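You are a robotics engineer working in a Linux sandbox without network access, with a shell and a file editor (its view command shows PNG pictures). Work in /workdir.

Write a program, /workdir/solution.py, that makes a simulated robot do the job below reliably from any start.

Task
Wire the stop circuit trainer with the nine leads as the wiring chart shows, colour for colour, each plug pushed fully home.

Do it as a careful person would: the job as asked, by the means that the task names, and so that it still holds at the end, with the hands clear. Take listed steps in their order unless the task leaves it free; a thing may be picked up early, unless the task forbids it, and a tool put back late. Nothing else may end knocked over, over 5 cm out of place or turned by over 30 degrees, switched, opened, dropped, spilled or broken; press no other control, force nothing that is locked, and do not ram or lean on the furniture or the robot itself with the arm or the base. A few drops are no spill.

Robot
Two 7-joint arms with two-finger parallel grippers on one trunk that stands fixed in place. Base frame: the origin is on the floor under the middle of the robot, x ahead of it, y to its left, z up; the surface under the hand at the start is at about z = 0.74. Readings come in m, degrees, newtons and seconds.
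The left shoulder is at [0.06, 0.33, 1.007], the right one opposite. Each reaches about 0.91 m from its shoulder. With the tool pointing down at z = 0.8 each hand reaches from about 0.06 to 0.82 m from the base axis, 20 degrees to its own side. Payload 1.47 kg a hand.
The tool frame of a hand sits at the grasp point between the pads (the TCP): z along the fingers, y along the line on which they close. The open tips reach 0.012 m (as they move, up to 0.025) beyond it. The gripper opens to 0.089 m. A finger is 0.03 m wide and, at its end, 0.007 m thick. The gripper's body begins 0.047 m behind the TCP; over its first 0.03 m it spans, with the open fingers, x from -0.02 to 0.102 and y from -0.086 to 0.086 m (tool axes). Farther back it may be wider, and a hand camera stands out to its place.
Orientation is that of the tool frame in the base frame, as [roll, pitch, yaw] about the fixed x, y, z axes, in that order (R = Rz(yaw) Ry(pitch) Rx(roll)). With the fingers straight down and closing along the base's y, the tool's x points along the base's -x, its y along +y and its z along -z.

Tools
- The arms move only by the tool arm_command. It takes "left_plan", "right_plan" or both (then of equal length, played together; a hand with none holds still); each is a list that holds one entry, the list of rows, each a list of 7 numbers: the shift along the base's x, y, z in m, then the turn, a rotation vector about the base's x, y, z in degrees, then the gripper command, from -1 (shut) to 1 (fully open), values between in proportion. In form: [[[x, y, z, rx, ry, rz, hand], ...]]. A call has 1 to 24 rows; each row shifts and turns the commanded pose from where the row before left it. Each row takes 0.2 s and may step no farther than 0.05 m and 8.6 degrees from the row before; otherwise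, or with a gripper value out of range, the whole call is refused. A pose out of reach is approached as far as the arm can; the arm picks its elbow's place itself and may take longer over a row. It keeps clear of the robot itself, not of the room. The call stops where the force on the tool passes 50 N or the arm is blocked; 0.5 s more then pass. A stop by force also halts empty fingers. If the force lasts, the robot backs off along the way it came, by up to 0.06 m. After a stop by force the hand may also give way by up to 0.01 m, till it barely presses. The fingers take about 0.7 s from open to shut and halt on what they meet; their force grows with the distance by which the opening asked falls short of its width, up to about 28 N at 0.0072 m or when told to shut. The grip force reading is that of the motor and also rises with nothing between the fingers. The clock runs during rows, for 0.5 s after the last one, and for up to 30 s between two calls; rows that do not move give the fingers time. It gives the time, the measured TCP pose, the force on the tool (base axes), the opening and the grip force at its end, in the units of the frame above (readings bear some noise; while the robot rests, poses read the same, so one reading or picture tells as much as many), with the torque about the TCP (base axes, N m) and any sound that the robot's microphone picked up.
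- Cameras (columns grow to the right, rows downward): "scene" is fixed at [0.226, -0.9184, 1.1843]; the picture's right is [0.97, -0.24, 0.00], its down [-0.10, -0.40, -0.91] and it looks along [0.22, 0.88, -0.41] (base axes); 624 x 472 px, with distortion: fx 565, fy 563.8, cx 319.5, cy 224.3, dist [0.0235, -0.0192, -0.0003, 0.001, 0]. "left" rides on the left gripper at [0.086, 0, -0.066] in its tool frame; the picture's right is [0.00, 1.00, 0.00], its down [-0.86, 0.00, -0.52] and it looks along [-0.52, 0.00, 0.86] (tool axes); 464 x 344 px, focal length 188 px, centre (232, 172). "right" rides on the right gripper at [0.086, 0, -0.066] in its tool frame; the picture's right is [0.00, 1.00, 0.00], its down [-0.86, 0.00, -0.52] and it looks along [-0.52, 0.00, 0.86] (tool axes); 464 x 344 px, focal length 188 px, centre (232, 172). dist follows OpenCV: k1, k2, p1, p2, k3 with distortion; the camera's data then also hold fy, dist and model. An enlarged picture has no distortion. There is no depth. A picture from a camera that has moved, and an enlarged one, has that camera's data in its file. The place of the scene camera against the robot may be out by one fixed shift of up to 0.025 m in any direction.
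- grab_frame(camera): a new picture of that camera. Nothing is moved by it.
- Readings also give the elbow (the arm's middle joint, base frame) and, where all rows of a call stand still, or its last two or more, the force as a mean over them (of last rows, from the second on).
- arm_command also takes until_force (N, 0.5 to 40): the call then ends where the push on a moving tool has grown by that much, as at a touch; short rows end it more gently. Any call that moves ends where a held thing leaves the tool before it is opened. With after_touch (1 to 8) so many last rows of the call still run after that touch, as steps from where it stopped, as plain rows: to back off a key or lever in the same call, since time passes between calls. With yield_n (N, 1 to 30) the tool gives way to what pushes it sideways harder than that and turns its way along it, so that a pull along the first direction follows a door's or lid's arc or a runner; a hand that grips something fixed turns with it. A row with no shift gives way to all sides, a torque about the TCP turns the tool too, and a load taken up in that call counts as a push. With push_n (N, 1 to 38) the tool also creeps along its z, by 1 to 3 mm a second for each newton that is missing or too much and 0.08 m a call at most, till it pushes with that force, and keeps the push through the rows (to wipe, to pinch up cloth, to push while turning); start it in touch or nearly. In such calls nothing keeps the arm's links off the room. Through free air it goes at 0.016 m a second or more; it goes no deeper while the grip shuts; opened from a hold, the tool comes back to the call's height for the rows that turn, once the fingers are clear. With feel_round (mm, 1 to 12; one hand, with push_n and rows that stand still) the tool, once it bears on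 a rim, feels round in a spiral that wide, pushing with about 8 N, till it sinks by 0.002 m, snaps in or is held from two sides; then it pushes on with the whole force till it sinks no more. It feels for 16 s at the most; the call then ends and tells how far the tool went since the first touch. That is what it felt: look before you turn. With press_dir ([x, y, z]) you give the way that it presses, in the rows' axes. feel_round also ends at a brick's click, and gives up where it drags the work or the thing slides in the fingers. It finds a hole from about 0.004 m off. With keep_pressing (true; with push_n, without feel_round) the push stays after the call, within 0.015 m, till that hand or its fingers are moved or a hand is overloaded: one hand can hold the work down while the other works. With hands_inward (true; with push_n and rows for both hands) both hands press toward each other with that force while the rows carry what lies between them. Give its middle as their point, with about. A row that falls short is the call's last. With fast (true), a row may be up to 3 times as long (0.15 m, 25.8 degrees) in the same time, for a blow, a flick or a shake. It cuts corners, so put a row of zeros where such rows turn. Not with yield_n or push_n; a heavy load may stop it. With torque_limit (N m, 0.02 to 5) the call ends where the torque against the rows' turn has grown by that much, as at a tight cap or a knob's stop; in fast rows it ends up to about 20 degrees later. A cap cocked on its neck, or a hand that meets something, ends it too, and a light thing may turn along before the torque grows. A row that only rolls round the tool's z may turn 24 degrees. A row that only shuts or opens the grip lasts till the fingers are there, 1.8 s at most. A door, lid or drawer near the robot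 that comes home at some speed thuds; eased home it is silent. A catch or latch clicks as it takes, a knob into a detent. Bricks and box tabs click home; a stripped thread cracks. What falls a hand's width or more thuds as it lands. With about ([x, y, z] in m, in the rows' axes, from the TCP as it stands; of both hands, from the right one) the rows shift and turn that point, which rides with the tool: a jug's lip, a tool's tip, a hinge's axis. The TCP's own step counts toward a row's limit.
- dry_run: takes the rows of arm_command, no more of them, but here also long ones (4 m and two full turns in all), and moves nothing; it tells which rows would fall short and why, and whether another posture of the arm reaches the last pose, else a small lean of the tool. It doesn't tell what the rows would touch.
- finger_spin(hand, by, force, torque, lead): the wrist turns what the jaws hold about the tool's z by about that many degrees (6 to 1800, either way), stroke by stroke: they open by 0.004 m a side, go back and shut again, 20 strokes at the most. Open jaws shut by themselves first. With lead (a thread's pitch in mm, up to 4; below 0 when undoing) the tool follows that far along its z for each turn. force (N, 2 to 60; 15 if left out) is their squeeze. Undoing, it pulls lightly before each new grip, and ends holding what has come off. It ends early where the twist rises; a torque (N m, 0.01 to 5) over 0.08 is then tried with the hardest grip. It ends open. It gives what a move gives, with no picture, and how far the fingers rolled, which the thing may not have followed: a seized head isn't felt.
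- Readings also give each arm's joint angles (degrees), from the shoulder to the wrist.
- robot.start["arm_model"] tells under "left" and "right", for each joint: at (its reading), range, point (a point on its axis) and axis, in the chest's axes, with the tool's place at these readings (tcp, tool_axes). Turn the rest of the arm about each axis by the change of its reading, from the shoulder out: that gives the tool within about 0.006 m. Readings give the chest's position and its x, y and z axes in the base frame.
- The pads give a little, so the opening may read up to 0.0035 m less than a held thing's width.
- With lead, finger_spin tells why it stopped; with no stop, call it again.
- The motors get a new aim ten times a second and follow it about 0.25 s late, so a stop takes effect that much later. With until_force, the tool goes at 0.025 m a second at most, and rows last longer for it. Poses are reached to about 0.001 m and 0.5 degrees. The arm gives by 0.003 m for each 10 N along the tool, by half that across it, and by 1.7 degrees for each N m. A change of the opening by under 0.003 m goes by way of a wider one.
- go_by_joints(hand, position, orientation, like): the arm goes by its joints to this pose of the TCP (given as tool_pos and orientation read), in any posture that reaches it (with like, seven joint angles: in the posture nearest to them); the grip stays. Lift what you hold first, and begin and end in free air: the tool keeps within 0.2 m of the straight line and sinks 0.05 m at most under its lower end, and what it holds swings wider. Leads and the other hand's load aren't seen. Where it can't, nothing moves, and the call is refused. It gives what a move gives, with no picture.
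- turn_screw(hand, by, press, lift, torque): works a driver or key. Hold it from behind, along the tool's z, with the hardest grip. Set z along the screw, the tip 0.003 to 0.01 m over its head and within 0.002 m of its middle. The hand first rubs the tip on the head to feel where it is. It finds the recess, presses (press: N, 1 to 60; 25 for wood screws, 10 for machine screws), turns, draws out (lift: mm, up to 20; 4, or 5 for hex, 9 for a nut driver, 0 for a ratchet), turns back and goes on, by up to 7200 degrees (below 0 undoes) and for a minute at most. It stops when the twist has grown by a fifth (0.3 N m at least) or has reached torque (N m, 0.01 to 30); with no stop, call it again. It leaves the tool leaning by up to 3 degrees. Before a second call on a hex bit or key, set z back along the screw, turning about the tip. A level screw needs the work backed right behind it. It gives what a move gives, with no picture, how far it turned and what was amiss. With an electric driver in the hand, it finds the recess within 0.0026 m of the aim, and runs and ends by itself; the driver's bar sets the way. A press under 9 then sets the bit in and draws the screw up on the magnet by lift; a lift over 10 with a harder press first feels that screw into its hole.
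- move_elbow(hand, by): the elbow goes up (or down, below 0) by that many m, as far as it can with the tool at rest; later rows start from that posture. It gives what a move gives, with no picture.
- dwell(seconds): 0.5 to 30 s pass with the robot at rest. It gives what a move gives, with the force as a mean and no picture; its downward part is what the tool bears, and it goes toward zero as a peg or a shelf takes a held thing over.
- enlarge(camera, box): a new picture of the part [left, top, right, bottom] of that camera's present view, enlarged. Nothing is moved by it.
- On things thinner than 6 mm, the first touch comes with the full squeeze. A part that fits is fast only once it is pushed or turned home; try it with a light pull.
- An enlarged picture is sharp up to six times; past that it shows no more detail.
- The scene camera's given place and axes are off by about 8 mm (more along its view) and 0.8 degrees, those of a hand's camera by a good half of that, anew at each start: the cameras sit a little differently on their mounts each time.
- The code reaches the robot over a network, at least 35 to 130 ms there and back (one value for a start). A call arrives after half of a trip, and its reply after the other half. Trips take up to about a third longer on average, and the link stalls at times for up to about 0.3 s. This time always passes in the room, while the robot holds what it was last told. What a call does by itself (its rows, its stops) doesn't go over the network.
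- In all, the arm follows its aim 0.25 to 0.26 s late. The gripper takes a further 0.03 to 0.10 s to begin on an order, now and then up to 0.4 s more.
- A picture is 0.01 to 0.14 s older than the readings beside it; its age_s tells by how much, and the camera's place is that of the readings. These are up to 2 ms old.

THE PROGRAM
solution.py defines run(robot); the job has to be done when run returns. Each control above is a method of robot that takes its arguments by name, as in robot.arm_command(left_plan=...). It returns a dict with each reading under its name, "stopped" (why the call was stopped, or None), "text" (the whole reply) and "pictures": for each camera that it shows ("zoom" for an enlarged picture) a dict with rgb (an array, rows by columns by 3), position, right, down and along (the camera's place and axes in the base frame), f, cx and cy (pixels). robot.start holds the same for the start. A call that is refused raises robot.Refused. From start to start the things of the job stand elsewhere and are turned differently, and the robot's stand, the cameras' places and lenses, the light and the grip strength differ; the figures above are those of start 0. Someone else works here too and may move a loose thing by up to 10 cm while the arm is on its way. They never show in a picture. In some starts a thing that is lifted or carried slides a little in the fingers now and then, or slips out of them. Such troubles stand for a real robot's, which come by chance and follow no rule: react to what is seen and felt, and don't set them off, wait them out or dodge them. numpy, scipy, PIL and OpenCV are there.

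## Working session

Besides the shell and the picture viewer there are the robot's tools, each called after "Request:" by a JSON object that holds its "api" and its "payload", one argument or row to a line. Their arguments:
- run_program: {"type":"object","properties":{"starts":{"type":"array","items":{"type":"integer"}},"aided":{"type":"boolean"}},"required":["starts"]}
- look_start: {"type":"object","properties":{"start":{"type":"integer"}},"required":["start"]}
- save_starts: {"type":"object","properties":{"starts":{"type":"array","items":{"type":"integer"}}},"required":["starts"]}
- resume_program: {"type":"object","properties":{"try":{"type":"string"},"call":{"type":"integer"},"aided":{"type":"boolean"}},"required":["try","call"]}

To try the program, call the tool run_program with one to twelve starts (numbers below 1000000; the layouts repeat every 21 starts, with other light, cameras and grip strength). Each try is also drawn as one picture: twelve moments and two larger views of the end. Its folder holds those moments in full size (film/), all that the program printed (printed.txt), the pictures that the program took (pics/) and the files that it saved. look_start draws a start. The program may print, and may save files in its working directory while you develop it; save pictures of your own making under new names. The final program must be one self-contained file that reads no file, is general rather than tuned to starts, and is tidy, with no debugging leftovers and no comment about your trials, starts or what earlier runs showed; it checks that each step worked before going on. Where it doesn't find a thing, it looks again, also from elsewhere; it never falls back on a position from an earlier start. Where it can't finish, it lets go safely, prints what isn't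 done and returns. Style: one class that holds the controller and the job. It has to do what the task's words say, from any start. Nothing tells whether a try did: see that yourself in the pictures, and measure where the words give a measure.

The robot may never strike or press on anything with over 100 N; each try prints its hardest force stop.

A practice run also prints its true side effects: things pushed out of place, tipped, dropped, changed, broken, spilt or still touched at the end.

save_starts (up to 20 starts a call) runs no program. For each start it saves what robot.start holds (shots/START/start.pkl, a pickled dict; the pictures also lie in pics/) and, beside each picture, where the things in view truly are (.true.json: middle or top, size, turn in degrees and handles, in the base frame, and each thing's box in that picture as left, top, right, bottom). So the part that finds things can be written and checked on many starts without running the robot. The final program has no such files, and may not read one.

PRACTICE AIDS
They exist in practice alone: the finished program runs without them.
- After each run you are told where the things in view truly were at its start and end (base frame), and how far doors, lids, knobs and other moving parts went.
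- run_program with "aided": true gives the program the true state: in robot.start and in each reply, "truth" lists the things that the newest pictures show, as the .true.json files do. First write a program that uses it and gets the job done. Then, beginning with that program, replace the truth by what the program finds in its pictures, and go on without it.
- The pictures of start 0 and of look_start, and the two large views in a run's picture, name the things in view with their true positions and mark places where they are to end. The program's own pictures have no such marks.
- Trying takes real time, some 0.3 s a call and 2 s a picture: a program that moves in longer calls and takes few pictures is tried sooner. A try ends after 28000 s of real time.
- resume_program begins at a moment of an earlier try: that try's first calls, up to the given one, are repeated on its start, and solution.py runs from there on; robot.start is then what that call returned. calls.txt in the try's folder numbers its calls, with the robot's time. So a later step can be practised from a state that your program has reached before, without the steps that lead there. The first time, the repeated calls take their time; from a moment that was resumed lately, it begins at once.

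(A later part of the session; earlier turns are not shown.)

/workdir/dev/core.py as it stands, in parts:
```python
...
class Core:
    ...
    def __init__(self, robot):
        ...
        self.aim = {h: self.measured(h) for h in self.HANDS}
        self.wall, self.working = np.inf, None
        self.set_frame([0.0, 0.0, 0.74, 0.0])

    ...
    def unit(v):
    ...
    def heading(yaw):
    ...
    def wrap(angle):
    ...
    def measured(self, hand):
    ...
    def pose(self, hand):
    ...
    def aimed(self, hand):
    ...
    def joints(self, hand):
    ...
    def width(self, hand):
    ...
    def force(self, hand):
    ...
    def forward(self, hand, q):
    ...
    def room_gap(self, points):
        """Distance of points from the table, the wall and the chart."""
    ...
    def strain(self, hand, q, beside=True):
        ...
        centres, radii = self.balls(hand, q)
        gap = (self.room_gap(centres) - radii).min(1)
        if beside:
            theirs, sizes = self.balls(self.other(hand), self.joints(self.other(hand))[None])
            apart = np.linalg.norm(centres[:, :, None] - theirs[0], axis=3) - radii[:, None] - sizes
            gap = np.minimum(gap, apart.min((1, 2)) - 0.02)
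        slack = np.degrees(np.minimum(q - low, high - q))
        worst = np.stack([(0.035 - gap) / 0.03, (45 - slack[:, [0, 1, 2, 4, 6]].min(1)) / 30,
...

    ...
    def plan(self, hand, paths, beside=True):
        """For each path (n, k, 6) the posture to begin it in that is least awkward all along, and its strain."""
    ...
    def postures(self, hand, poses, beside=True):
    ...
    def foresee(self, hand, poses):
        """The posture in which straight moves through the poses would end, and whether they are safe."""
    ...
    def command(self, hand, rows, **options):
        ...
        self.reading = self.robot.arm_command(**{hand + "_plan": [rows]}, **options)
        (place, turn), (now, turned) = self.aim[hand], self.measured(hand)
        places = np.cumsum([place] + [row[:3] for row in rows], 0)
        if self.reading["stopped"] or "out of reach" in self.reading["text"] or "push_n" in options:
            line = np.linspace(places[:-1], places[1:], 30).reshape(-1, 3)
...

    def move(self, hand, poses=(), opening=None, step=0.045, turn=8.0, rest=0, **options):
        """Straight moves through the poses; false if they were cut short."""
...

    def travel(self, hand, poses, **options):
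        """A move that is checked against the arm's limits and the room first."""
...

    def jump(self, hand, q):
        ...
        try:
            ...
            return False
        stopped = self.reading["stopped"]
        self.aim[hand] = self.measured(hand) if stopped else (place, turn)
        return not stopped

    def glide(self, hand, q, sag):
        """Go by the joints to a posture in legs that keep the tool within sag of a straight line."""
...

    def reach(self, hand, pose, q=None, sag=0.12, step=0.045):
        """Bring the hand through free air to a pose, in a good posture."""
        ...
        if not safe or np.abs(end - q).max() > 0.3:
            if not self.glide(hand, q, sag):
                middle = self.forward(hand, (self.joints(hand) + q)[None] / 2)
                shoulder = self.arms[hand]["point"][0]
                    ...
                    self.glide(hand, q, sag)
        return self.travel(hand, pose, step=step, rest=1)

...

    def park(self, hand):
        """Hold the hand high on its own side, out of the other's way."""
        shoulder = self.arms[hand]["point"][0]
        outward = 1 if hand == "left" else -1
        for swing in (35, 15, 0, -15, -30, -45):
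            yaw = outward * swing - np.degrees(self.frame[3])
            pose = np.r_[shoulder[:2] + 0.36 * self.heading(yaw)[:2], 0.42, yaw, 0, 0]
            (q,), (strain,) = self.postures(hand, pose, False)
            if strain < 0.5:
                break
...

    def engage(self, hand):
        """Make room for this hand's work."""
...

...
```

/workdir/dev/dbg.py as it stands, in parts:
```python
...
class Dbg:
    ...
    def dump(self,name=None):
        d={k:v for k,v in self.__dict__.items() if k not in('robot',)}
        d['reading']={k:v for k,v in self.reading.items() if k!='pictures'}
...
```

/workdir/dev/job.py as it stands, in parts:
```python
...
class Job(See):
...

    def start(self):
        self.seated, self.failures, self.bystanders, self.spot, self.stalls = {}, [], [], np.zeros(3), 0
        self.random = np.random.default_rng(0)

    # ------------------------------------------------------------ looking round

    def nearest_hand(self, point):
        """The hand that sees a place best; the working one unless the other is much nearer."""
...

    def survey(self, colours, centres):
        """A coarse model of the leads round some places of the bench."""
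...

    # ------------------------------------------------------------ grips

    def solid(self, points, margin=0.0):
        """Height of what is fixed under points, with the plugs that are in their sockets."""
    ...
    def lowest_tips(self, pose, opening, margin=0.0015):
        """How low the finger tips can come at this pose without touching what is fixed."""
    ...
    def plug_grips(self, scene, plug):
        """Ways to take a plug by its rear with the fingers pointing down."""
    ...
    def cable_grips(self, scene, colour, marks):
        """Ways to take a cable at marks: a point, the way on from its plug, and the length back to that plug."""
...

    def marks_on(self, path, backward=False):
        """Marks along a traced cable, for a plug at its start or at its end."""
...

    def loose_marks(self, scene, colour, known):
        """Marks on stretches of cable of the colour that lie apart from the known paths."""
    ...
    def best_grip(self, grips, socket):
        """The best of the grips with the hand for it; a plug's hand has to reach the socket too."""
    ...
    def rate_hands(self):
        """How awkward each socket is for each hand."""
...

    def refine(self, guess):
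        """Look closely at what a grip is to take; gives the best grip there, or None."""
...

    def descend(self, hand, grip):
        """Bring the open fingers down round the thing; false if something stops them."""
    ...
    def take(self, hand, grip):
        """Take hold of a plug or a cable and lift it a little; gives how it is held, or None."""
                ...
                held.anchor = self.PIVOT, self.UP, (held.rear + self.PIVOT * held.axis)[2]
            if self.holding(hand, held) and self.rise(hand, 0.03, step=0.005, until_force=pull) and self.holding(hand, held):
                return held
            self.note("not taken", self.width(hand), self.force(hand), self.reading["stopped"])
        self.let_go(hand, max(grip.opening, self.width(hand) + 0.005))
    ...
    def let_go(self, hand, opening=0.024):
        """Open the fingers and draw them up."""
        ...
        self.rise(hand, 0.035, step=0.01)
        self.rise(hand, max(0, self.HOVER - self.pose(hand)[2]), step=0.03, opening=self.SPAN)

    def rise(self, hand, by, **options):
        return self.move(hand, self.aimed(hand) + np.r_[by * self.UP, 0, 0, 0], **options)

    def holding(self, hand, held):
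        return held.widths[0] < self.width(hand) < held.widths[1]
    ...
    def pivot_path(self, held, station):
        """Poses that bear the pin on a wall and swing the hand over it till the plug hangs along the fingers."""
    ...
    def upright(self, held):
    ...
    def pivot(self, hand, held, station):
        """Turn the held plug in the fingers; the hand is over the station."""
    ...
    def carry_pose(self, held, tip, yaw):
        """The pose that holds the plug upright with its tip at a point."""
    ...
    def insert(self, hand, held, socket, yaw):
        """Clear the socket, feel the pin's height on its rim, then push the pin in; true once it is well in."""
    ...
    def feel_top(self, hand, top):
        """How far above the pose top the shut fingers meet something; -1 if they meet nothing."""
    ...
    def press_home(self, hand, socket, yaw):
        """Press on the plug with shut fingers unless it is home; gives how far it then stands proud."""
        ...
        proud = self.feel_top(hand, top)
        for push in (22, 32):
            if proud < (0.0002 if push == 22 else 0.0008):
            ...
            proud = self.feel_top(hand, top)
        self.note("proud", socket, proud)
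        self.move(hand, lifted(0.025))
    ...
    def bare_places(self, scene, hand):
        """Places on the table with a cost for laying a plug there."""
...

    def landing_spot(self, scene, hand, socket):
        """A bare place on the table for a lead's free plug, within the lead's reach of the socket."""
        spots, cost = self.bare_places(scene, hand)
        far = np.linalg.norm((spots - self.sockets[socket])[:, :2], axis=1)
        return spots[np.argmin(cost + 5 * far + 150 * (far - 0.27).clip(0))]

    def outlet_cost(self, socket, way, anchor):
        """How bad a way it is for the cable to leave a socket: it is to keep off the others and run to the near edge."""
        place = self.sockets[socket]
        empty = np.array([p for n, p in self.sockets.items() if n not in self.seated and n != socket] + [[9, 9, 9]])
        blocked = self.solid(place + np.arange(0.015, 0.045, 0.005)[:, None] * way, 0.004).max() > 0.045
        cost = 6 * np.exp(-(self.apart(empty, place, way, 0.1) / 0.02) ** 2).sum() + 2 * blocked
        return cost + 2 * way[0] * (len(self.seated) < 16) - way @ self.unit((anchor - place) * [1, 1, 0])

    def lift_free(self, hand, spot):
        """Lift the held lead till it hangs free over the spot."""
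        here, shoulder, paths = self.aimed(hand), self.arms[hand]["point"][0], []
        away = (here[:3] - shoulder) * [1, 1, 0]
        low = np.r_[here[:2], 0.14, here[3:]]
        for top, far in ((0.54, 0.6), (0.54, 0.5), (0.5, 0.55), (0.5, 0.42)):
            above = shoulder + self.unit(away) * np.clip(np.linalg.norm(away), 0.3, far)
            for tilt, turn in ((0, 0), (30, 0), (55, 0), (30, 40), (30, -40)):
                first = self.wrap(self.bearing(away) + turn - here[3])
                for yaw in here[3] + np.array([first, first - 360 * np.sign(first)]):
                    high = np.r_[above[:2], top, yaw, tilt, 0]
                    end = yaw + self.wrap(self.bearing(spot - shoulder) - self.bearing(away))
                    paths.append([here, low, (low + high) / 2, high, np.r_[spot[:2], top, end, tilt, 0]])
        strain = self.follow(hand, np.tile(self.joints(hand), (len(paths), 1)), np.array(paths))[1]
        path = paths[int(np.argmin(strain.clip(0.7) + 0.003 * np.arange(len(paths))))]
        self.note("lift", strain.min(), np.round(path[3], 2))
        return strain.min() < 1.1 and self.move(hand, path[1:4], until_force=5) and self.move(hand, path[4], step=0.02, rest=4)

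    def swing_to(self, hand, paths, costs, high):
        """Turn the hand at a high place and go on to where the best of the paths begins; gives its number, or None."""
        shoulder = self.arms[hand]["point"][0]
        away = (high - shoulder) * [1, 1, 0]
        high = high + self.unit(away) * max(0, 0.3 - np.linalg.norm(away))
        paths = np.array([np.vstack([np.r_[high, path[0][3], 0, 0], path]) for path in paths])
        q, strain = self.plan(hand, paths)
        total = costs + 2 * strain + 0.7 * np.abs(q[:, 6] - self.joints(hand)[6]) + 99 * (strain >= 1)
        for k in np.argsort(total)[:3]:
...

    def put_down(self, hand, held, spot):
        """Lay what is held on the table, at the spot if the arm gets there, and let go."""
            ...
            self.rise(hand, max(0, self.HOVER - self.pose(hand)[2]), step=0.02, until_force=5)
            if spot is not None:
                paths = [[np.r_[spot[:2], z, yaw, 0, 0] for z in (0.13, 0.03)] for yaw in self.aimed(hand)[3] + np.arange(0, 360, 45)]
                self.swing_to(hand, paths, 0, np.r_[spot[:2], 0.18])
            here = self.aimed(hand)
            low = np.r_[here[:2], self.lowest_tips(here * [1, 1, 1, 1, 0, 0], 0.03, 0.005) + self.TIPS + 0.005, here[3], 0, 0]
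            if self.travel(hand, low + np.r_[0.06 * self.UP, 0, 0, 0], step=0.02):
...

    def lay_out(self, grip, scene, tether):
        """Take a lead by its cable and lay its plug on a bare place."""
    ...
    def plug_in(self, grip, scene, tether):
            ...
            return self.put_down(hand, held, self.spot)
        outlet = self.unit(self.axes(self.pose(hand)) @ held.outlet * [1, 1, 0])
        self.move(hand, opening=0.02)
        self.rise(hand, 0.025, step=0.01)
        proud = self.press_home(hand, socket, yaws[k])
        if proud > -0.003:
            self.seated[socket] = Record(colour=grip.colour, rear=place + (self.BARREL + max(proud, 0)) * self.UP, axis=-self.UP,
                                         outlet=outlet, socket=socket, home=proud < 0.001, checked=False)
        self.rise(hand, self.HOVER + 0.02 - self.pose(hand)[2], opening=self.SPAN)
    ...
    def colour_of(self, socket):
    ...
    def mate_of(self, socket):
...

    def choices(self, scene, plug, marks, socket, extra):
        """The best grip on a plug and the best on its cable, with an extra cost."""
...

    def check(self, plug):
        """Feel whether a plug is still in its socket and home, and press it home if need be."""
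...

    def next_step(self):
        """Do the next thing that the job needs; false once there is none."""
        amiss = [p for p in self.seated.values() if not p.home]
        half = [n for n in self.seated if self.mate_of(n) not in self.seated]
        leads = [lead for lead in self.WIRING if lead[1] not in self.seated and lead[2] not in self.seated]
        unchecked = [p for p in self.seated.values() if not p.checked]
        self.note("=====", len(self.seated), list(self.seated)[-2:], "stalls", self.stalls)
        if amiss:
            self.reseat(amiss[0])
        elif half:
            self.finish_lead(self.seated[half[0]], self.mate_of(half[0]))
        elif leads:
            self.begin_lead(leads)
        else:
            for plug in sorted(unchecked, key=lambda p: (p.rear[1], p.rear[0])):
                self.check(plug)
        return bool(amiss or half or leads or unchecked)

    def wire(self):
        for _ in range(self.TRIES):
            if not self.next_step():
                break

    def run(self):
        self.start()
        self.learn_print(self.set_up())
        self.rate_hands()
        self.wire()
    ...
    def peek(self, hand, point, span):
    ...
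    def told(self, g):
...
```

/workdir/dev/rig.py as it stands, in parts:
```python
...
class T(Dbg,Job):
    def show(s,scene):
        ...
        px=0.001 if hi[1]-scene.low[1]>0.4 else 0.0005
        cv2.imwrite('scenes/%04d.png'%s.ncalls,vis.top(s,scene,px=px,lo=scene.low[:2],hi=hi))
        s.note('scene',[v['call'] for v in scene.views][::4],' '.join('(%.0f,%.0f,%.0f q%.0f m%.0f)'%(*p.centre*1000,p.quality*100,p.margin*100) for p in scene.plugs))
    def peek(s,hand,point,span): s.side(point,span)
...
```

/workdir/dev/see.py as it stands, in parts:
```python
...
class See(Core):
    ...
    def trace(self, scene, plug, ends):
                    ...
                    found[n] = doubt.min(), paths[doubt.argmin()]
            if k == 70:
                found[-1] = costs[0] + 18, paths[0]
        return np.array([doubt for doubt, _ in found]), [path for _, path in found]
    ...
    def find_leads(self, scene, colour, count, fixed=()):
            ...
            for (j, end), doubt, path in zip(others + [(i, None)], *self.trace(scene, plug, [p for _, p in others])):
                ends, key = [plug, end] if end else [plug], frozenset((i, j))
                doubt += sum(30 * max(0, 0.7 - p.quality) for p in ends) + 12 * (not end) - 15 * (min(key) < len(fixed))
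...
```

View /workdir/runs/026_start7/film.png

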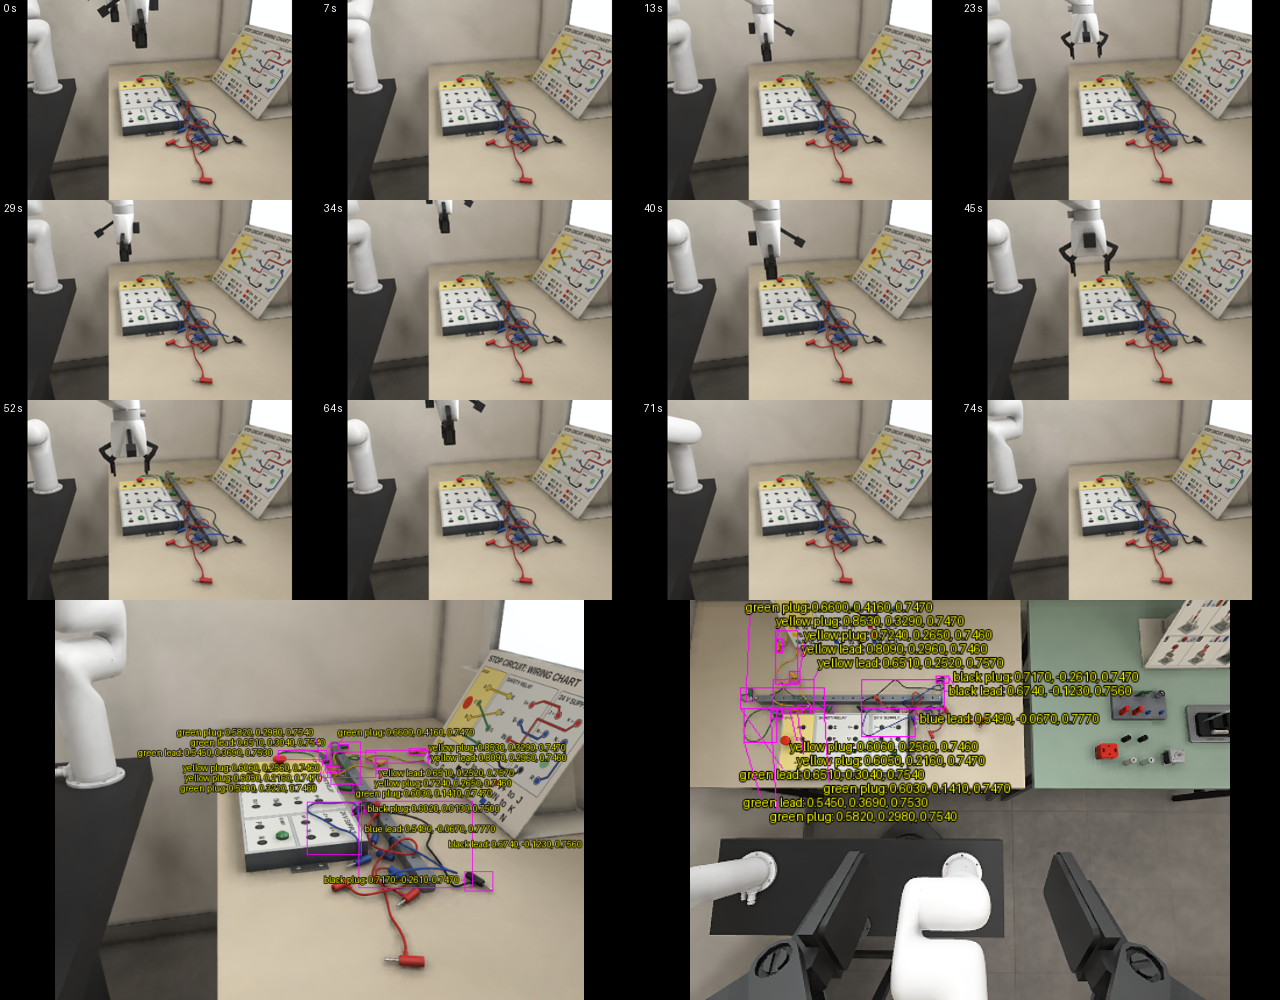

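```bash
cd /workdir/dev; grep -ohE "heard: [a-z ,]*" ../runs/02[45]_*/log.txt | sort | uniq -c; grep -h "pop" ../runs/025_*/log.txt | cut -c1-220 | head -3
python - <<'E'
s=open('core.py').read()
s=s.replace('''        gap = (self.room_gap(centres) - radii).min(1)
''','''        gap = (self.room_gap(centres) - radii).min(1)
        for owner, first, size in ((hand, 7, 0.092), (self.other(hand), 0, 0.115 + 0.1 * centres[..., 2].clip(0, 0.3))):
            offset = centres - self.arms[owner]["point"][0]
            column = np.hypot(np.linalg.norm(offset[..., :2], axis=2), offset[..., 2].clip(0)) - radii - size
            gap = np.minimum(gap, column[:, first:].min(1))
''')
old=s[s.index("    def park(self"):s.index("    def engage")]
s=s.replace(old,'''    def park(self, hand):
        """Fold the arm back over its shoulder, out of the other's way."""
        options = np.radians([[swing * (1 if hand == "left" else -1), -68, 0, 97, 0, 108, 0] for swing in (0, -10, 10)])
        q = options[np.argmin(self.strain(hand, options, False).clip(0.5))]
        if np.abs(self.joints(hand) - q).max() > 0.2:
            self.rise(hand, max(0, 0.15 - self.pose(hand)[2]), until_force=8)
            self.glide(hand, q, 0.15) or self.roundabout(hand, q) and self.glide(hand, q, 0.19)

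''')
old=s[s.index("            if not self.glide(hand, q, sag):\n"):s.index("        return self.travel(hand, pose, step=step, rest=1)")]
s=s.replace(old,'''            if not self.glide(hand, q, sag) and sag > 0.1 and self.roundabout(hand, q):
                self.glide(hand, q, sag)
''')
s=s.replace('''    def reach(self, hand''','''    def roundabout(self, hand, q):
        """Go to an easy posture on the way to another."""
        (place,), (turn,), _, _ = self.forward(hand, (self.joints(hand) + q)[None] / 2)
        shoulder = self.arms[hand]["point"][0]
        ways = self.heading(self.bearing(place - shoulder) + np.array([0, -20, 20, -40, 40]))
        vias, strain = self.postures(hand, [np.r_[(shoulder + 0.42 * way)[:2], 0.32, self.bearing(turn[:, 0]), 0, 0] for way in ways])
        self.note("roundabout", strain)
        return strain.min() < 1 and self.glide(hand, vias[np.argmin(strain.clip(0.5))], 0.15)

    def reach(self, hand''')
s=s.replace('''    def travel(self''','''    def rise(self, hand, by, **options):
        return abs(by) < 1e-4 or self.move(hand, self.aimed(hand) + [0, 0, by, 0, 0, 0], **options)

    def travel(self''')
s=s.replace('''        (place, turn), (now, turned) = self.aim[hand], self.measured(hand)
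''','''        self.pops += "pop" in self.reading["text"]
        (place, turn), (now, turned) = self.aim[hand], self.measured(hand)
''').replace('''        stopped = self.reading["stopped"]
''','''        self.pops += "pop" in self.reading["text"]
        stopped = self.reading["stopped"]
''').replace("self.wall, self.working = np.inf, None","self.wall, self.working, self.pops = np.inf, None, 0")
s=s.replace(''' or "out of reach" in self.reading["text"] or "push_n" in options:''',''' or "out of reach" in self.reading["text"]:''')
open('core.py','w').write(s)

s=open('see.py').read()
s=s.replace("            if k == 70:\n","            if k == 73:\n")
s=s.replace("                ends, key = [plug, end] if end else [plug], frozenset((i, j))","                ends, key = [plug, end] if end else [plug], frozenset((i, j))")
open('see.py','w').write(s)

s=open('job.py').read()
def cut(a,b,new):
    global s
    i=s.index(a); j=s.index(b,i); s=s[:i]+new+s[j:]
cut("    def start(self)","    # ------------------------------------------------------------ looking round",'''    def start(self):
        self.seated, self.failures, self.bystanders, self.outlets, self.snags = {}, [], [], [], []
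        self.spot, self.stalls, self.last_scene = np.zeros(3), 0, None
        self.random = np.random.default_rng(0)

''')
cut("    def survey(self","    # ------------------------------------------------------------ grips",'''    def survey(self):
        """A coarse model of the whole bench, with the leads that aren't wired yet and which lies on which."""
        views, shift = [], self.random.uniform(-0.05, 0.05, 3) * (self.stalls > 1) * [1, 1, 0]
        for y in sorted(self.ZONES, reverse=self.working == "left"):
            centre = shift + [0.055, y, 0]
            views += self.inspect(self.nearest_hand(centre), centre, 0.58)
        colours = [self.colour_of(a) for _, a, b in self.WIRING if a not in self.seated or b not in self.seated]
        scene = self.model_of(views, set(colours), -np.ones(3), np.ones(3))
        scene.leads = [lead for c in set(colours) for lead in self.find_leads(scene, c, colours.count(c), [p for p in self.tethers() if p.colour == c])]
        for lead in scene.leads:
            lead.under = [(other, self.weight_on(lead, other)) for other in scene.leads if other is not lead]
        self.show(scene)
        return scene

    def close_up(self, hand, colour, point, span=0.2):
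        """A fine model of what lies round a point."""
        scene = self.model_of(self.inspect(hand, point, span), [colour], point - 0.42 * span, point + 0.42 * span)
        self.show(scene)
        return scene

    def model_of(self, views, colours, low, high):
        scene = self.carve(views, low, high)
        places = np.array([[9, 9, 9], *(self.sockets[n] + 0.015 * self.UP for n in self.seated)])
        scene.plugs = [p for p in self.find_plugs(scene, colours) if np.linalg.norm(places - p.centre, axis=1).min() > 0.014]
        scene.all = np.vstack(scene.points)
        scene.colours = np.concatenate([np.full(len(p), k) for k, p in enumerate(scene.points)])
        return scene

    def weight_on(self, lower, upper):
        """From 0 to 1 and a little more, how surely one lead would take another along when lifted."""
        shares = [np.clip(0.5 + higher / 0.005, 0, 1) * (0.4 if barrel else 1) for _, higher, barrel in self.crossings(lower, upper)]
        return 0.8 * max(shares, default=0) + 0.2 * min(sum(shares), 2.5)

    @staticmethod
    def burial(lead):
        return sum(weight for _, weight in lead.under)

    def forget(self, scene, lead):
        """Take a lead that has been moved out of a model."""
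        keep = (scene.colours != lead.colour) | (cKDTree(self.body(lead)[0][:, :2]).query(scene.all[:, :2])[0] > 0.01)
        scene.all, scene.colours = scene.all[keep], scene.colours[keep]
        scene.plugs = [p for p in scene.plugs if not any(p is q for q in lead.plugs)]
        scene.leads = [other for other in scene.leads if other is not lead]
        for other in scene.leads:
            other.under = [pair for pair in other.under if pair[0] is not lead]

''')
cut("    def marks_on(self","    def loose_marks",'''    def marks_on(self, lead):
        """Marks along a lead's cable, each with the way on from its nearer plug and the length back to that."""
        marks = []
        for k in range(3, len(lead.path) - 3, 2):
            way, length = self.unit(lead.path[k + 2] - lead.path[k - 2]), 0.012 + 0.005 * k
            marks.append((lead.path[k], way, length) if length < self.LEAD / 2 else (lead.path[k], -way, self.LEAD - length))
        return marks

''')
cut("    def refine(self","    def descend",'''    def refine(self, guess, within=0.014):
        """Look closely at what a grip is to take; gives the best grip there, or None."""
        scene = self.close_up(guess.hand, guess.colour, guess.point)
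        if guess.plug:
            plugs = [p for p in scene.plugs if np.linalg.norm(p.centre - guess.point) < within and p.quality > 0.55]
            grips = [g for p in sorted(plugs, key=lambda p: -p.quality)[:1] for g in self.plug_grips(scene, p)]
        else:
            grips = self.cable_grips(scene, guess.colour, [m for m in guess.marks if np.linalg.norm(m[0] - guess.point) < 0.045])
        grip = self.best_grip(grips, guess.socket)
        self.note("refined", self.told(grip))
        return grip

''')
cut("    def rise(self","    def holding",'')
s=s.replace("        self.rise(hand, max(0, self.HOVER - self.pose(hand)[2]), step=0.03, opening=self.SPAN)","        self.rise(hand, max(0.001, self.HOVER - self.pose(hand)[2]), step=0.03, opening=self.SPAN)")
cut("        for push in (22, 32):","        self.note(\"proud\"",'''        for push, enough in ((19, 0.0002), (28, 0.0008)):
            if proud < enough:
                break
            self.move(hand, lifted(-0.022), step=0.002, until_force=push)
            self.note("pressed", self.pose(hand) - top, self.force(hand))
            self.move(hand, lifted(max(0, self.pose(hand)[2] - top[2]) + 0.005), step=0.01, rest=1)
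            proud = self.feel_top(hand, top)
''')
cut("    def landing_spot","    def lift_free",'''    def landing_spot(self, scene, hand, socket):
        """A bare place on the table for a lead's free plug, most of the lead's length from its socket."""
        spots, cost = self.bare_places(scene, hand)
        place = self.sockets[socket]
        far = np.linalg.norm((spots - place)[:, :2], axis=1)
        alike = cKDTree(np.vstack([[9, 9], scene.all[(scene.colours == self.colour_of(socket)), :2]]))
        crossed = (alike.query(np.linspace(place, spots, 14)[6:, :, :2], 4, distance_upper_bound=0.02)[0][..., -1] < 1).any(0)
        return spots[np.argmin(cost + 1.5 * crossed + 25 * (0.28 - far).clip(0) + 150 * (far - 0.31).clip(0))]

    def angle(self, a, b):
        return np.abs(self.wrap(self.bearing(a) - self.bearing(b)))

    def strand_cost(self, socket, end):
        """How much a cable that runs from a socket to a point is in the way of other sockets."""
        place, cost = self.sockets[socket], 0
        for name, other in self.sockets.items():
            gap = self.apart(other, place, self.unit(end - place), np.linalg.norm(end - place))
            if name != socket:
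                cost += 1.2 * np.exp(-(gap / 0.012) ** 2) if name in self.seated else 3 * np.exp(-(gap / 0.024) ** 2)
        return cost

    def loops(self, scene, socket):
        """Where the loop of a socket's lead could reach to, with a cost for what it would cover."""
        ends = socket, self.mate_of(socket)
        a, b = (self.sockets[n] for n in ends)
        ways, major = self.heading(np.arange(0, 360, 15)), self.LEAD / 2 - 0.03
        along = ways @ self.unit(b - a)
        tips = (a + b) / 2 + ways / np.sqrt(along ** 2 / major ** 2 + (1 - along ** 2) / (major ** 2 - (b - a) @ (b - a) / 4))[:, None]
        loose = cKDTree(np.vstack([[9, 9], *(lead.path[:, :2] for lead in scene.leads if lead is not scene.target)]))
        left = len(self.seated) < 16
        return tips, np.array([sum(self.strand_cost(n, tip) for n in ends) + 2 * share ** 2 + 1.5 * left * (1 + way[0])
                               + 5 * np.exp(-(loose.query(tip[:2])[0] / 0.04) ** 2) for tip, way, share in zip(tips, ways, along)])

    def approaches(self, scene, held, socket, anchor, tether):
        """Ways to bring the upright plug to its socket so that its cable trails behind it, with their costs."""
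        place, (tips, costs), options = self.sockets[socket], self.loops(scene, socket), []
        if tether:
            for tip, cost in zip(tips, costs):
                cost += 2 * (max(0, self.angle(tether.outlet, tip - tether.rear) - 45) / 60) ** 2
                for share, turn in itertools.product((1.15, 0.8, 0.45), (0, -30, 30)):
                    gate = place + share * (tip - place)
                    gate[0] = max(gate[0], self.TABLE[0] - 0.015)
                    rise = np.sqrt(max(0.28 ** 2 - ((gate - tether.rear)[:2] ** 2).sum(), 0.01))
                    options.append((cost + 3 * (1.15 - share) + abs(turn) / 40, self.bearing(tip - place) + turn, [gate + rise * self.UP, gate + 0.06 * self.UP]))
        else:
            high = np.r_[anchor[:2] + 0.5 * (place - anchor)[:2], 0.22]
            for way in self.heading(np.arange(0, 360, 15)):
                cost = 6 * (max(0, self.angle(way, anchor - place) - 55) / 50) ** 2 + self.strand_cost(socket, place + 0.06 * way)
                options.append((cost + 2 * (max(0, self.angle(way, tips[costs.argmin()] - place) - 30) / 60) ** 2, self.bearing(way), [high]))
        paths, costs = [], []
        for cost, bearing, tips in options:
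            yaw = bearing + np.degrees(np.arctan2(held.outlet[1], held.outlet[0]))
            paths.append([self.carry_pose(held, tip, yaw) for tip in (*tips, place + 0.04 * self.heading(yaw) + 0.06 * self.UP, place)])
            costs.append(cost + 3 * sum(n == socket and self.angle(way, self.heading(bearing)) < 35 for n, way in self.outlets))
        return np.array(paths), np.array(costs)

''')
cut("    def swing_to","    def put_down",'''    def swing_to(self, hand, paths, costs):
        """Turn the hand on its way to where the best of the paths begins; gives that path's number, or None."""
        order = np.argsort(costs)
        for some in (order[k:k + 24] for k in range(0, min(len(order), 120), 24)):
            q, strain = self.plan(hand, np.array(paths)[some])
            total = costs[some] + 2 * strain + 0.7 * np.abs(q[:, 6] - self.joints(hand)[6])
            for k in [k for k in np.argsort(total) if strain[k] < 0.92][:3]:
                path = paths[some[k]]
                if self.reach(hand, path[0], q[k], sag=0.05, step=0.02) and (
                        self.foresee(hand, path[1:])[1] or self.glide(hand, q[k], 0.05) and self.foresee(hand, path[1:])[1]):
                    return some[k]
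                if self.width(hand) < 0.0012:
                    return None
        self.note("no swing", strain.min(), self.aimed(hand), np.degrees(self.joints(hand)).round())
        return None

    def perch(self, hand, point):
        """A place in the air at or near a point, not too close to the hand's shoulder."""
        away = (point - self.arms[hand]["point"][0]) * [1, 1, 0]
        return point + self.unit(away) * max(0, 0.3 - np.linalg.norm(away))

''')
cut("            if spot is not None:\n                paths","            here = self.aimed(hand)\n            low",'''            if spot is not None:
                paths = [[np.r_[spot[:2], z, yaw, 0, 0] for z in (0.14, 0.03)] for yaw in self.aimed(hand)[3] + np.arange(0, 360, 45)]
                self.swing_to(hand, paths, np.zeros(8))
''')
cut("    def lay_out","        outlet = self.unit(self.axes",'''    def lay_out(self, grip, scene):
        """Take a loose lead by its cable and lay it out with its plugs on bare places."""
        hand, slack = grip.hand, grip.mark[2]
        held = self.take(hand, grip)
        if held is None:
            return False
        spot, (spots, cost) = self.landing_spot(scene, hand, grip.socket), self.bare_places(scene, hand)
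        tail = spots[np.argmin(cost + 60 * np.abs(np.linalg.norm(spots - spot, axis=1) - 0.24))]
        free = self.lift_free(hand, held, tail) and self.rise(hand, self.LEAD - slack - self.pose(hand)[2], step=0.015)
        self.note("lay out", free, spot, tail, self.width(hand))
        if not free or not self.holding(hand, held):
            return self.put_down(hand, held, None)
        way = self.unit((spot - tail) * [1, 1, 0])
        high, low = spot - 0.03 * way + (slack + 0.08) * self.UP, spot - 0.85 * slack * way
        low[2] = self.solid(low, 0.03) + 0.05
        turns, points = np.arange(-160, 161, 40), (self.perch(hand, (self.aimed(hand)[:3] + high) / 2), high, low)
        paths = [[np.r_[point, yaw, 0, 0] for point in points] for yaw in self.bearing(-way) + grip.turn + turns]
        k = self.swing_to(hand, paths, np.abs(turns) / 40)
        if k is not None and self.move(hand, paths[k][1], step=0.02):
            self.move(hand, paths[k][2], step=0.005, until_force=3)
        here = self.aimed(hand)
        self.move(hand, np.r_[here[:2], self.lowest_tips(here, 0.02, 0.005) + self.TIPS + 0.006, here[3:]], step=0.005, until_force=2)
        self.let_go(hand)
        self.peek(hand, spot, 0.6)
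        return k is not None

    def stand_up(self, hand, held, scene, anchor, place, tethered):
        """Carry the held plug to a wall of the panel and turn it upright there."""
        stations, paths = self.stations(scene, (anchor, place)), []
        for station in stations:
            path = self.pivot_path(held, station)[[0, 1, 6, 11]]
            high = np.r_[(anchor + station.place)[:2] / 2, 0.22 if tethered else 0.28]
            paths.append([np.r_[self.perch(hand, high), station.yaw, 0, 0], *path])
        k = self.swing_to(hand, paths, np.array([station.cost for station in stations]))
        self.note("station", k, k is not None and stations[k])
        return k is not None and self.move(hand, paths[k][1], step=0.02) and self.holding(hand, held) and self.pivot(hand, held, stations[k])

    def plug_in(self, grip, scene, tether):
        """Take a plug, turn it upright and put it into its socket; tether is its lead's other plug if that is in."""
        hand, socket, place = grip.hand, grip.socket, self.sockets[grip.socket]
        held = self.take(hand, grip)
        if held is None:
            return False
        if tether:
            anchor, spot, here = tether.rear, self.landing_spot(scene, hand, tether.socket), self.aimed(hand)
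            nearer = self.unit((anchor - here[:3]) * [1, 1, 0]) * max(0, np.linalg.norm((anchor - here[:3])[:2]) - 0.27)
            free = self.move(hand, np.r_[(here[:3] + nearer)[:2], self.HOVER, here[3:]], until_force=5)
        else:
            anchor = spot = self.landing_spot(scene, hand, socket)
            free = self.lift_free(hand, held, spot)
            self.peek(hand, self.pose(hand)[:3] - 0.25 * self.UP, 0.8)
            free = free and self.rise(hand, 0.40 - self.pose(hand)[2], step=0.015)
        self.spot = spot
        self.note("spot", spot, free, self.width(hand))
        if not free or not self.holding(hand, held):
            return self.put_down(hand, held, None)
        if not self.upright(held) and not self.stand_up(hand, held, scene, anchor, place, tether):
            return self.put_down(hand, held, spot)
        paths, costs = self.approaches(scene, held, socket, anchor, tether)
        k = self.swing_to(hand, paths, costs)
        self.note("approach", k is not None and (paths[k][0].round(2), costs[k].round(1), costs.min().round(1)))
        if k is None or not self.move(hand, paths[k][1:-1], step=0.016) or not self.holding(hand, held):
            return self.put_down(hand, held, spot)
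        yaw = paths[k][0][3]
        if not self.insert(hand, held, socket, yaw) and self.holding(hand, held):
            self.peek(hand, place, 0.2)
            return self.put_down(hand, held, spot)
''')
s=s.replace("        proud = self.press_home(hand, socket, yaws[k])\n        if proud > -0.003:","        self.outlets.append((socket, outlet))\n        proud = self.press_home(hand, socket, yaw)\n        if proud > -0.003:")
s=s.replace("outlet=outlet, socket=socket, home=proud < 0.001, checked=False)","outlet=outlet, socket=socket, home=proud < 0.001, checked=False, quality=1, margin=1)")
s=s.replace("    def lift_free(self, hand, spot):","    def lift_free(self, hand, held, spot):")
s=s.replace('''        return strain.min() < 1.1 and self.move(hand, path[1:4], until_force=5) and self.move(hand, path[4], step=0.02, rest=4)
''','''        if strain.min() > 1.1:
            return False
        if not self.move(hand, path[1:4], until_force=5):
            self.snags += [held.colour] * self.holding(hand, held)
            return False
        return self.move(hand, path[4], step=0.02, rest=4)
''')
s=s.replace('''            if self.holding(hand, held) and self.rise(hand, 0.03, step=0.005, until_force=pull) and self.holding(hand, held):
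                return held
''','''            pops = self.pops
            lifted = self.holding(hand, held) and self.rise(hand, 0.03, step=0.005, until_force=pull) and self.holding(hand, held)
            self.pops = pops
            if lifted:
                return held
''')
cut("    def choices(self","    def check(self",'''    def tethers(self):
        """The plugs that are in while their leads' other plugs are not."""
        return [plug for name, plug in self.seated.items() if self.mate_of(name) not in self.seated]

    def next_socket(self, colour):
        """Where the first plug of a loose lead of that colour is to go."""
        return next((a for _, a, b in self.WIRING if self.colour_of(a) == colour and a not in self.seated and b not in self.seated), None)

    def choices(self, scene, colour, plugs, marks, extra, lead=None):
        """The best grip on each of some plugs and the best on a cable, with an extra cost."""
        socket, found = self.next_socket(colour), []
        for plug in plugs:
            stuck = any(p is not plug and p.axis[2] < -0.94 for p in plugs)
            found.append((self.best_grip(self.plug_grips(scene, plug), socket), 12 * stuck + 12 * max(0, 0.75 - plug.quality)))
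        stuck = lead and any(p.axis[2] < -0.94 for p in lead.plugs)
        found.append((self.best_grip(self.cable_grips(scene, colour, marks), socket), 7 + 8 * bool(stuck)))
        return [Record(**vars(grip), marks=marks, extra=extra + more, lead=lead) for grip, more in found if grip]

    def attempt(self, grips, scene):
        """Go through the most promising grips on loose leads till one is borne out by a close look, and use it."""
        grips = sorted(grips, key=lambda g: g.cost + g.extra)[:4]
        self.note("choices", *[self.told(g) for g in grips])
        for k, guess in enumerate(grips):
            grip = self.refine(guess)
            rival = min([g.cost + g.extra for g in grips[k + 1:]] + [np.inf])
            if grip and grip.cost < (10 if grip.plug else 25) + 2 * self.stalls and \\
                    (grip.cost < guess.cost + 3 or grip.cost + guess.extra < rival + 3):
                if guess.lead:
                    self.forget(scene, guess.lead)
                done = self.plug_in(grip, scene, None) if grip.plug else self.lay_out(grip, scene)
                self.note("RESULT", "plug" if grip.plug else "cable", grip.socket, done)
                self.failures += [] if done else [grip.point]
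                return
            self.failures.append(guess.point)

    def disorder(self, socket):
        """How much the cable of a socket's lead would lie in the way of the sockets still empty."""
        ends = socket, self.mate_of(socket)
        empty = np.array([p for n, p in self.sockets.items() if n not in self.seated and n not in ends] or [[9, 9, 9]])
        return sum((np.exp(-((empty[:, 1] - y) / 0.06) ** 2) * (empty[:, 0] < x - 0.01)).sum() for x, y, _ in map(self.sockets.get, ends))

    def begin_lead(self, scene):
        """Choose the loose lead that comes best, from the top of the heap, and work on its first plug."""
        grips, self.bystanders = [], scene.plugs
        for colour in filter(self.next_socket, range(5)):
            extra, leads = self.disorder(self.next_socket(colour)), [lead for lead in scene.leads if lead.colour == colour]
            least = min(map(self.burial, scene.leads), default=0)
            for lead in leads:
                self.note("lead", self.COLOURS[colour], [p.centre.round(3) for p in lead.plugs], "doubt %.0f buried %.1f" % (lead.doubt, self.burial(lead)))
                if self.burial(lead) < least + 0.9 + 0.3 * self.stalls:
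                    grips += self.choices(scene, colour, lead.plugs, self.marks_on(lead), extra + 20 * self.burial(lead) + 0.1 * lead.doubt, lead)
            if self.stalls > 1 or not leads:
                for plug in scene.plugs:
                    if plug.colour == colour and plug.quality > 0.6 and not any(plug is p for lead in leads for p in lead.plugs):
                        grips += self.choices(scene, colour, [plug], [], extra + 16)
                known = [self.trace(scene, p, [])[1][0] for p in self.seated.values() if p.colour == colour] + [lead.path for lead in leads]
                grips += self.choices(scene, colour, [], self.loose_marks(scene, colour, known), extra + 20)
        self.attempt(grips, scene)

    def clear_off(self, scene, lead):
        """Move the top one of the loose leads that lie on a lead elsewhere; false if there are none."""
        heap = [lead]
        for lower in heap:
            heap += [upper for upper, weight in lower.under if weight > 0.6 and not any(upper is h for h in heap)]
        grips = [grip for upper in heap[1:] if self.next_socket(upper.colour) and not any(hasattr(p, "socket") for p in upper.plugs)
                 for grip in self.choices(scene, upper.colour, [], self.marks_on(upper), 20 * self.burial(upper), upper)]
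        if grips:
            self.attempt(grips, scene)
        return bool(grips)

    def partner(self, scene, lead, tether):
        """Where the loose plug of a half wired lead is and within what distance, or None if that isn't clear."""
        plugs = [p for p in lead.plugs if p is not tether] if lead else []
        if not self.next_socket(tether.colour) and sum(p.colour == tether.colour for p in self.tethers()) == 1:
            plugs = plugs or sorted([p for p in scene.plugs if p.colour == tether.colour and p.quality > 0.6], key=lambda p: -p.quality)
            return (plugs[0].centre, 0.02) if plugs else (lead.path[-1] if lead else self.spot, 0.07)
        if not lead:
            return None
        point = plugs[0].centre if plugs else lead.path[-1]
        stayed = plugs and any(p.colour == tether.colour and np.linalg.norm(p.centre - point) < 0.008 for p in self.bystanders)
        others = np.vstack([[9, 9, 9], *(o.path for o in scene.leads if o is not lead and o.colour == lead.colour)])
        alone = cKDTree(others).query(lead.path)[0].min() > 0.01 and np.linalg.norm(others - point, axis=1).min() > 0.05
        self.note("partner", point, len(plugs), "doubt %.0f margin %.0f" % (lead.doubt, lead.margin), stayed, alone)
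        if not stayed and (plugs and lead.margin > 9 - self.stalls or alone and np.linalg.norm(point - self.spot) < 0.12):
            return point, 0.014 if plugs else 0.04
        return None

    def finish_lead(self, scene, tether):
        """Work on the loose plug of a half wired lead; if that can't be had, lay the lead out anew."""
        lead = next((lead for lead in scene.leads if any(p is tether for p in lead.plugs)), None)
        if lead and self.stalls < 4 and self.clear_off(scene, lead):
            return
        socket, found, grip = self.mate_of(tether.socket), self.partner(scene, lead, tether), None
        if found:
            point = np.r_[found[0][:2], max(found[0][2], 0.006)]
            grip = self.refine(Record(hand=self.nearest_hand(point), colour=tether.colour, plug=True, point=point, socket=socket), found[1])
        if lead:
            self.forget(scene, lead)
        if not grip or grip.cost > 11 + self.stalls:
            self.reseat(tether, scene)
        elif self.plug_in(grip, scene, tether):
            self.last_scene = scene if lead and not self.burial(lead) else None
        else:
            self.failures.append(grip.point)
        self.note("RESULT second", socket, socket in self.seated)

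    def reseat(self, plug, scene, socket=None):
        """Draw a plug out of its socket and put it in again, or into another one."""
        del self.seated[plug.socket]
        socket, plug.centre = socket or plug.socket, plug.rear + 0.015 * plug.axis
        grip = self.best_grip(self.plug_grips(scene, plug), socket)
        self.note("RESEAT", plug.socket, self.told(grip))
        done = grip and self.plug_in(grip, scene, self.seated.get(self.mate_of(socket)))
        if not done:
            self.check(plug)

''')
cut("    def next_step","    def wire(self",'''    def next_step(self):
        """Do the next thing that the job needs; false once there is none."""
        home, pops = sum(p.home for p in self.seated.values()), self.pops
        amiss = [p for p in self.seated.values() if not p.home]
        crossed = [p for p in self.seated.values() if self.snags.count(p.colour) > 2 and self.next_socket(p.colour)]
        self.note("=====", len(self.seated), list(self.seated)[-2:], "stalls", self.stalls, "pops", pops)
        if pops or len(self.seated) == len(self.sockets) and not amiss:
            unchecked, self.pops = [p for p in self.seated.values() if pops or not p.checked], 0
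            for plug in sorted(unchecked, key=lambda p: (p.rear[1], p.rear[0])):
                self.check(plug)
            return bool(unchecked or pops)
        scene, self.last_scene = self.last_scene or self.survey(), None
        if amiss:
            self.reseat(amiss[0], scene)
        elif self.tethers():
            self.finish_lead(scene, self.tethers()[-1])
        elif crossed:
            self.snags = []
            self.reseat(crossed[-1], scene, self.next_socket(crossed[-1].colour))
        else:
            self.begin_lead(scene)
        for plug in self.seated.values():
            plug.checked = False
        self.stalls = 0 if sum(p.home for p in self.seated.values()) > home else self.stalls + 1
        return True

''')
s=s.replace("for lead in scene.leads if lead is not scene.target)","for lead in scene.leads)")
s=s.replace("self.bare_places(scene, hand)\n        place = self","self.bare_places(scene, hand)\n        place = self")
open('job.py','w').write(s)
s=open('rig.py').read()
s=s.replace("vis.top(s,scene,px=px,","vis.top(s,scene,[l.path for l in getattr(scene,'leads',[])],px=px,")
s=s.replace("        s.note('scene',","        if hasattr(scene,'leads'): s.note('leads',' '.join('%s%d/%.0f/%.0f/b%.1f'%('ygbrk'[l.colour],len(l.plugs),l.doubt,l.margin,s.burial(l)) for l in scene.leads))\n        s.note('scene',")
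open('rig.py','w').write(s)
s=open('dbg.py').read()
s=s.replace("if k not in('robot',)}","if k not in('robot','last_scene')}|{'last_scene':None}")
open('dbg.py','w').write(s)
E
cat > t_h.py <<'E'
# offline: begin_lead on a stored survey, up to the motion
from t_l import *
class O(T):
    def note(s,*a):
        if a[0] in('leads','choices'): print(*a)
    def show(s,sc): pass
    def inspect(s,hand,centre,span):
        V,s.V=s.V,[]; return V
    def attempt(s,grips,scene):
        grips=sorted(grips,key=lambda g:g.cost+g.extra); print(' ',*[s.told(g) for g in grips[:3]]); g=grips[0]; s.forget(scene,g.lead)
        spot=s.landing_spot(scene,g.hand,g.socket); held=Record(rear=np.array([0,0,.014]),axis=np.array([0,0,1.]),outlet=np.array([0,1.,0]))
        t=time.time(); P,c=s.approaches(scene,held,g.socket,spot,None); k=c.argmin(); way=s.heading(P[k][0][3]-90)
        te=Record(rear=s.sockets[g.socket]+[0,0,.03],outlet=way); s.seated[g.socket]=te
        P2,c2=s.approaches(scene,held,s.mate_of(g.socket),te.rear,te); o=np.argsort(c2)[:24]; st=[s.plan(h,P2[o],False)[1] for h in s.HANDS]
        print('  spot',spot[:2],'outlet',s.bearing(way).round(),'c %.1f'%c[k],'gate',P2[o[0]][0].round(2),'c %.1f'%c2[o[0]],[(x[0].round(1),(x<.9).sum()) for x in st],'t%.1f'%(time.time()-t))
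for k,s,V in sets(list(map(int,sys.argv[1:]))):
    s.__class__=O; s.V=V; s.start(); s.working='left'; t=time.time(); s.rate_hands(); print(k,''.join(n+' ' for n in s.sockets if s.service['left',n]>.9),'|',''.join(n+' ' for n in s.sockets if s.service['right',n]>.9))
    sc=s.survey(); t1=time.time(); s.begin_lead(sc); print('  t %.0f %.0f'%(t1-t,time.time()-t1))
E
python t_h.py 0 1 2 > /tmp/a & python t_h.py 4 5 7; wait; cat /tmp/a
```

```text
      1 heard: pop
     11 heard: snap
      1 heard: thud
[ 417  607.7    63]   cmd right 6 {'until_force': 25} [  -0.1207   -0.0002    0.1087 -105.1321    0.1       0.    ] w 0.0122 F [-0.4  0.3  0.4]  ['heard: pop']
4  | 
  <red plug K left [  28 -343    6] c0.2+24.8> <green plug D left [94  5 39] c7.5+23.2> <yellow plug B left [197 350   8] c3.3+28.9>
  spot [ 0.22 -0.05] outlet -30.0 c 3.8 gate [-0.08 -0.34  0.34 -0.11 -0.    0.  ] c 8.2 [(np.float64(0.0), np.int64(23)), (np.float64(0.0), np.int64(24))] t0.3
  t 26 2
5 P K N R  | P R 
  <yellow cable37 B left [  4 369   7] c1.6+12.4> <yellow plug B right [ 34 343   6] c13.1+5.4> <red plug K right [ 151 -379    6] c3.9+16.8>
  spot [-0.07  0.27] outlet 150.0 c 3.8 gate [ -0.11   0.24   0.33 197.03  -0.     0.  ] c 5.3 [(np.float64(0.4), np.int64(8)), (np.float64(0.5), np.int64(18))] t0.6
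  t 28 2
7  | A 
  <green cable47 D left [ 16 199  35] c0.9+10.9> <green plug D left [ 58 201  15] c12.0+6.0>
  spot [0.02 0.36] outlet 120.0 c 1.4 gate [ -0.2    0.1    0.36 240.93  -0.     0.  ] c 0.7 [(np.float64(0.0), np.int64(24)), (np.float64(1.4), np.int64(11))] t0.5
  t 24 1
0 J K N R  | 
  <black plug P left [ 46 256   5] c1.6+1.0> <blue plug R right [  92 -389    5] c3.1+1.4> <black plug P left [54 21 33] c4.7+2.0>
  spot [-0.11  0.2 ] outlet 135.0 c 0.0 gate [ -0.2   -0.13   0.36 -75.3   -0.     0.  ] c 0.2 [(np.float64(1.3), np.int64(6)), (np.float64(0.5), np.int64(15))] t0.3
  t 22 3
1  | A C 
  <blue plug R right [ -38 -379    5] c7.5+1.6> <blue cable37 R right [ -70 -398    3] c2.3+8.3> <blue plug R right [ -53 -340    6] c9.4+1.3>
  spot [ 0.01 -0.5 ] outlet -105.0 c 0.0 gate [ -0.13  -0.41   0.31 -27.57  -0.     0.  ] c 1.5 [(np.float64(11.4), np.int64(2)), (np.float64(0.0), np.int64(24))] t0.7
  t 27 2
2 K  | 
  <green plug D left [110   6  40] c1.3+1.1> <blue plug R right [  18 -488    6] c4.0+1.3> <blue cable48 R right [ 118 -448    7] c3.5+8.3>
  spot [-0.05  0.36] outlet 135.0 c 0.8 gate [ -0.2    0.05   0.36 254.42  -0.     0.  ] c 0.5 [(np.float64(0.0), np.int64(22)), (np.float64(1.1), np.int64(15))] t0.5
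  t 27 2
```

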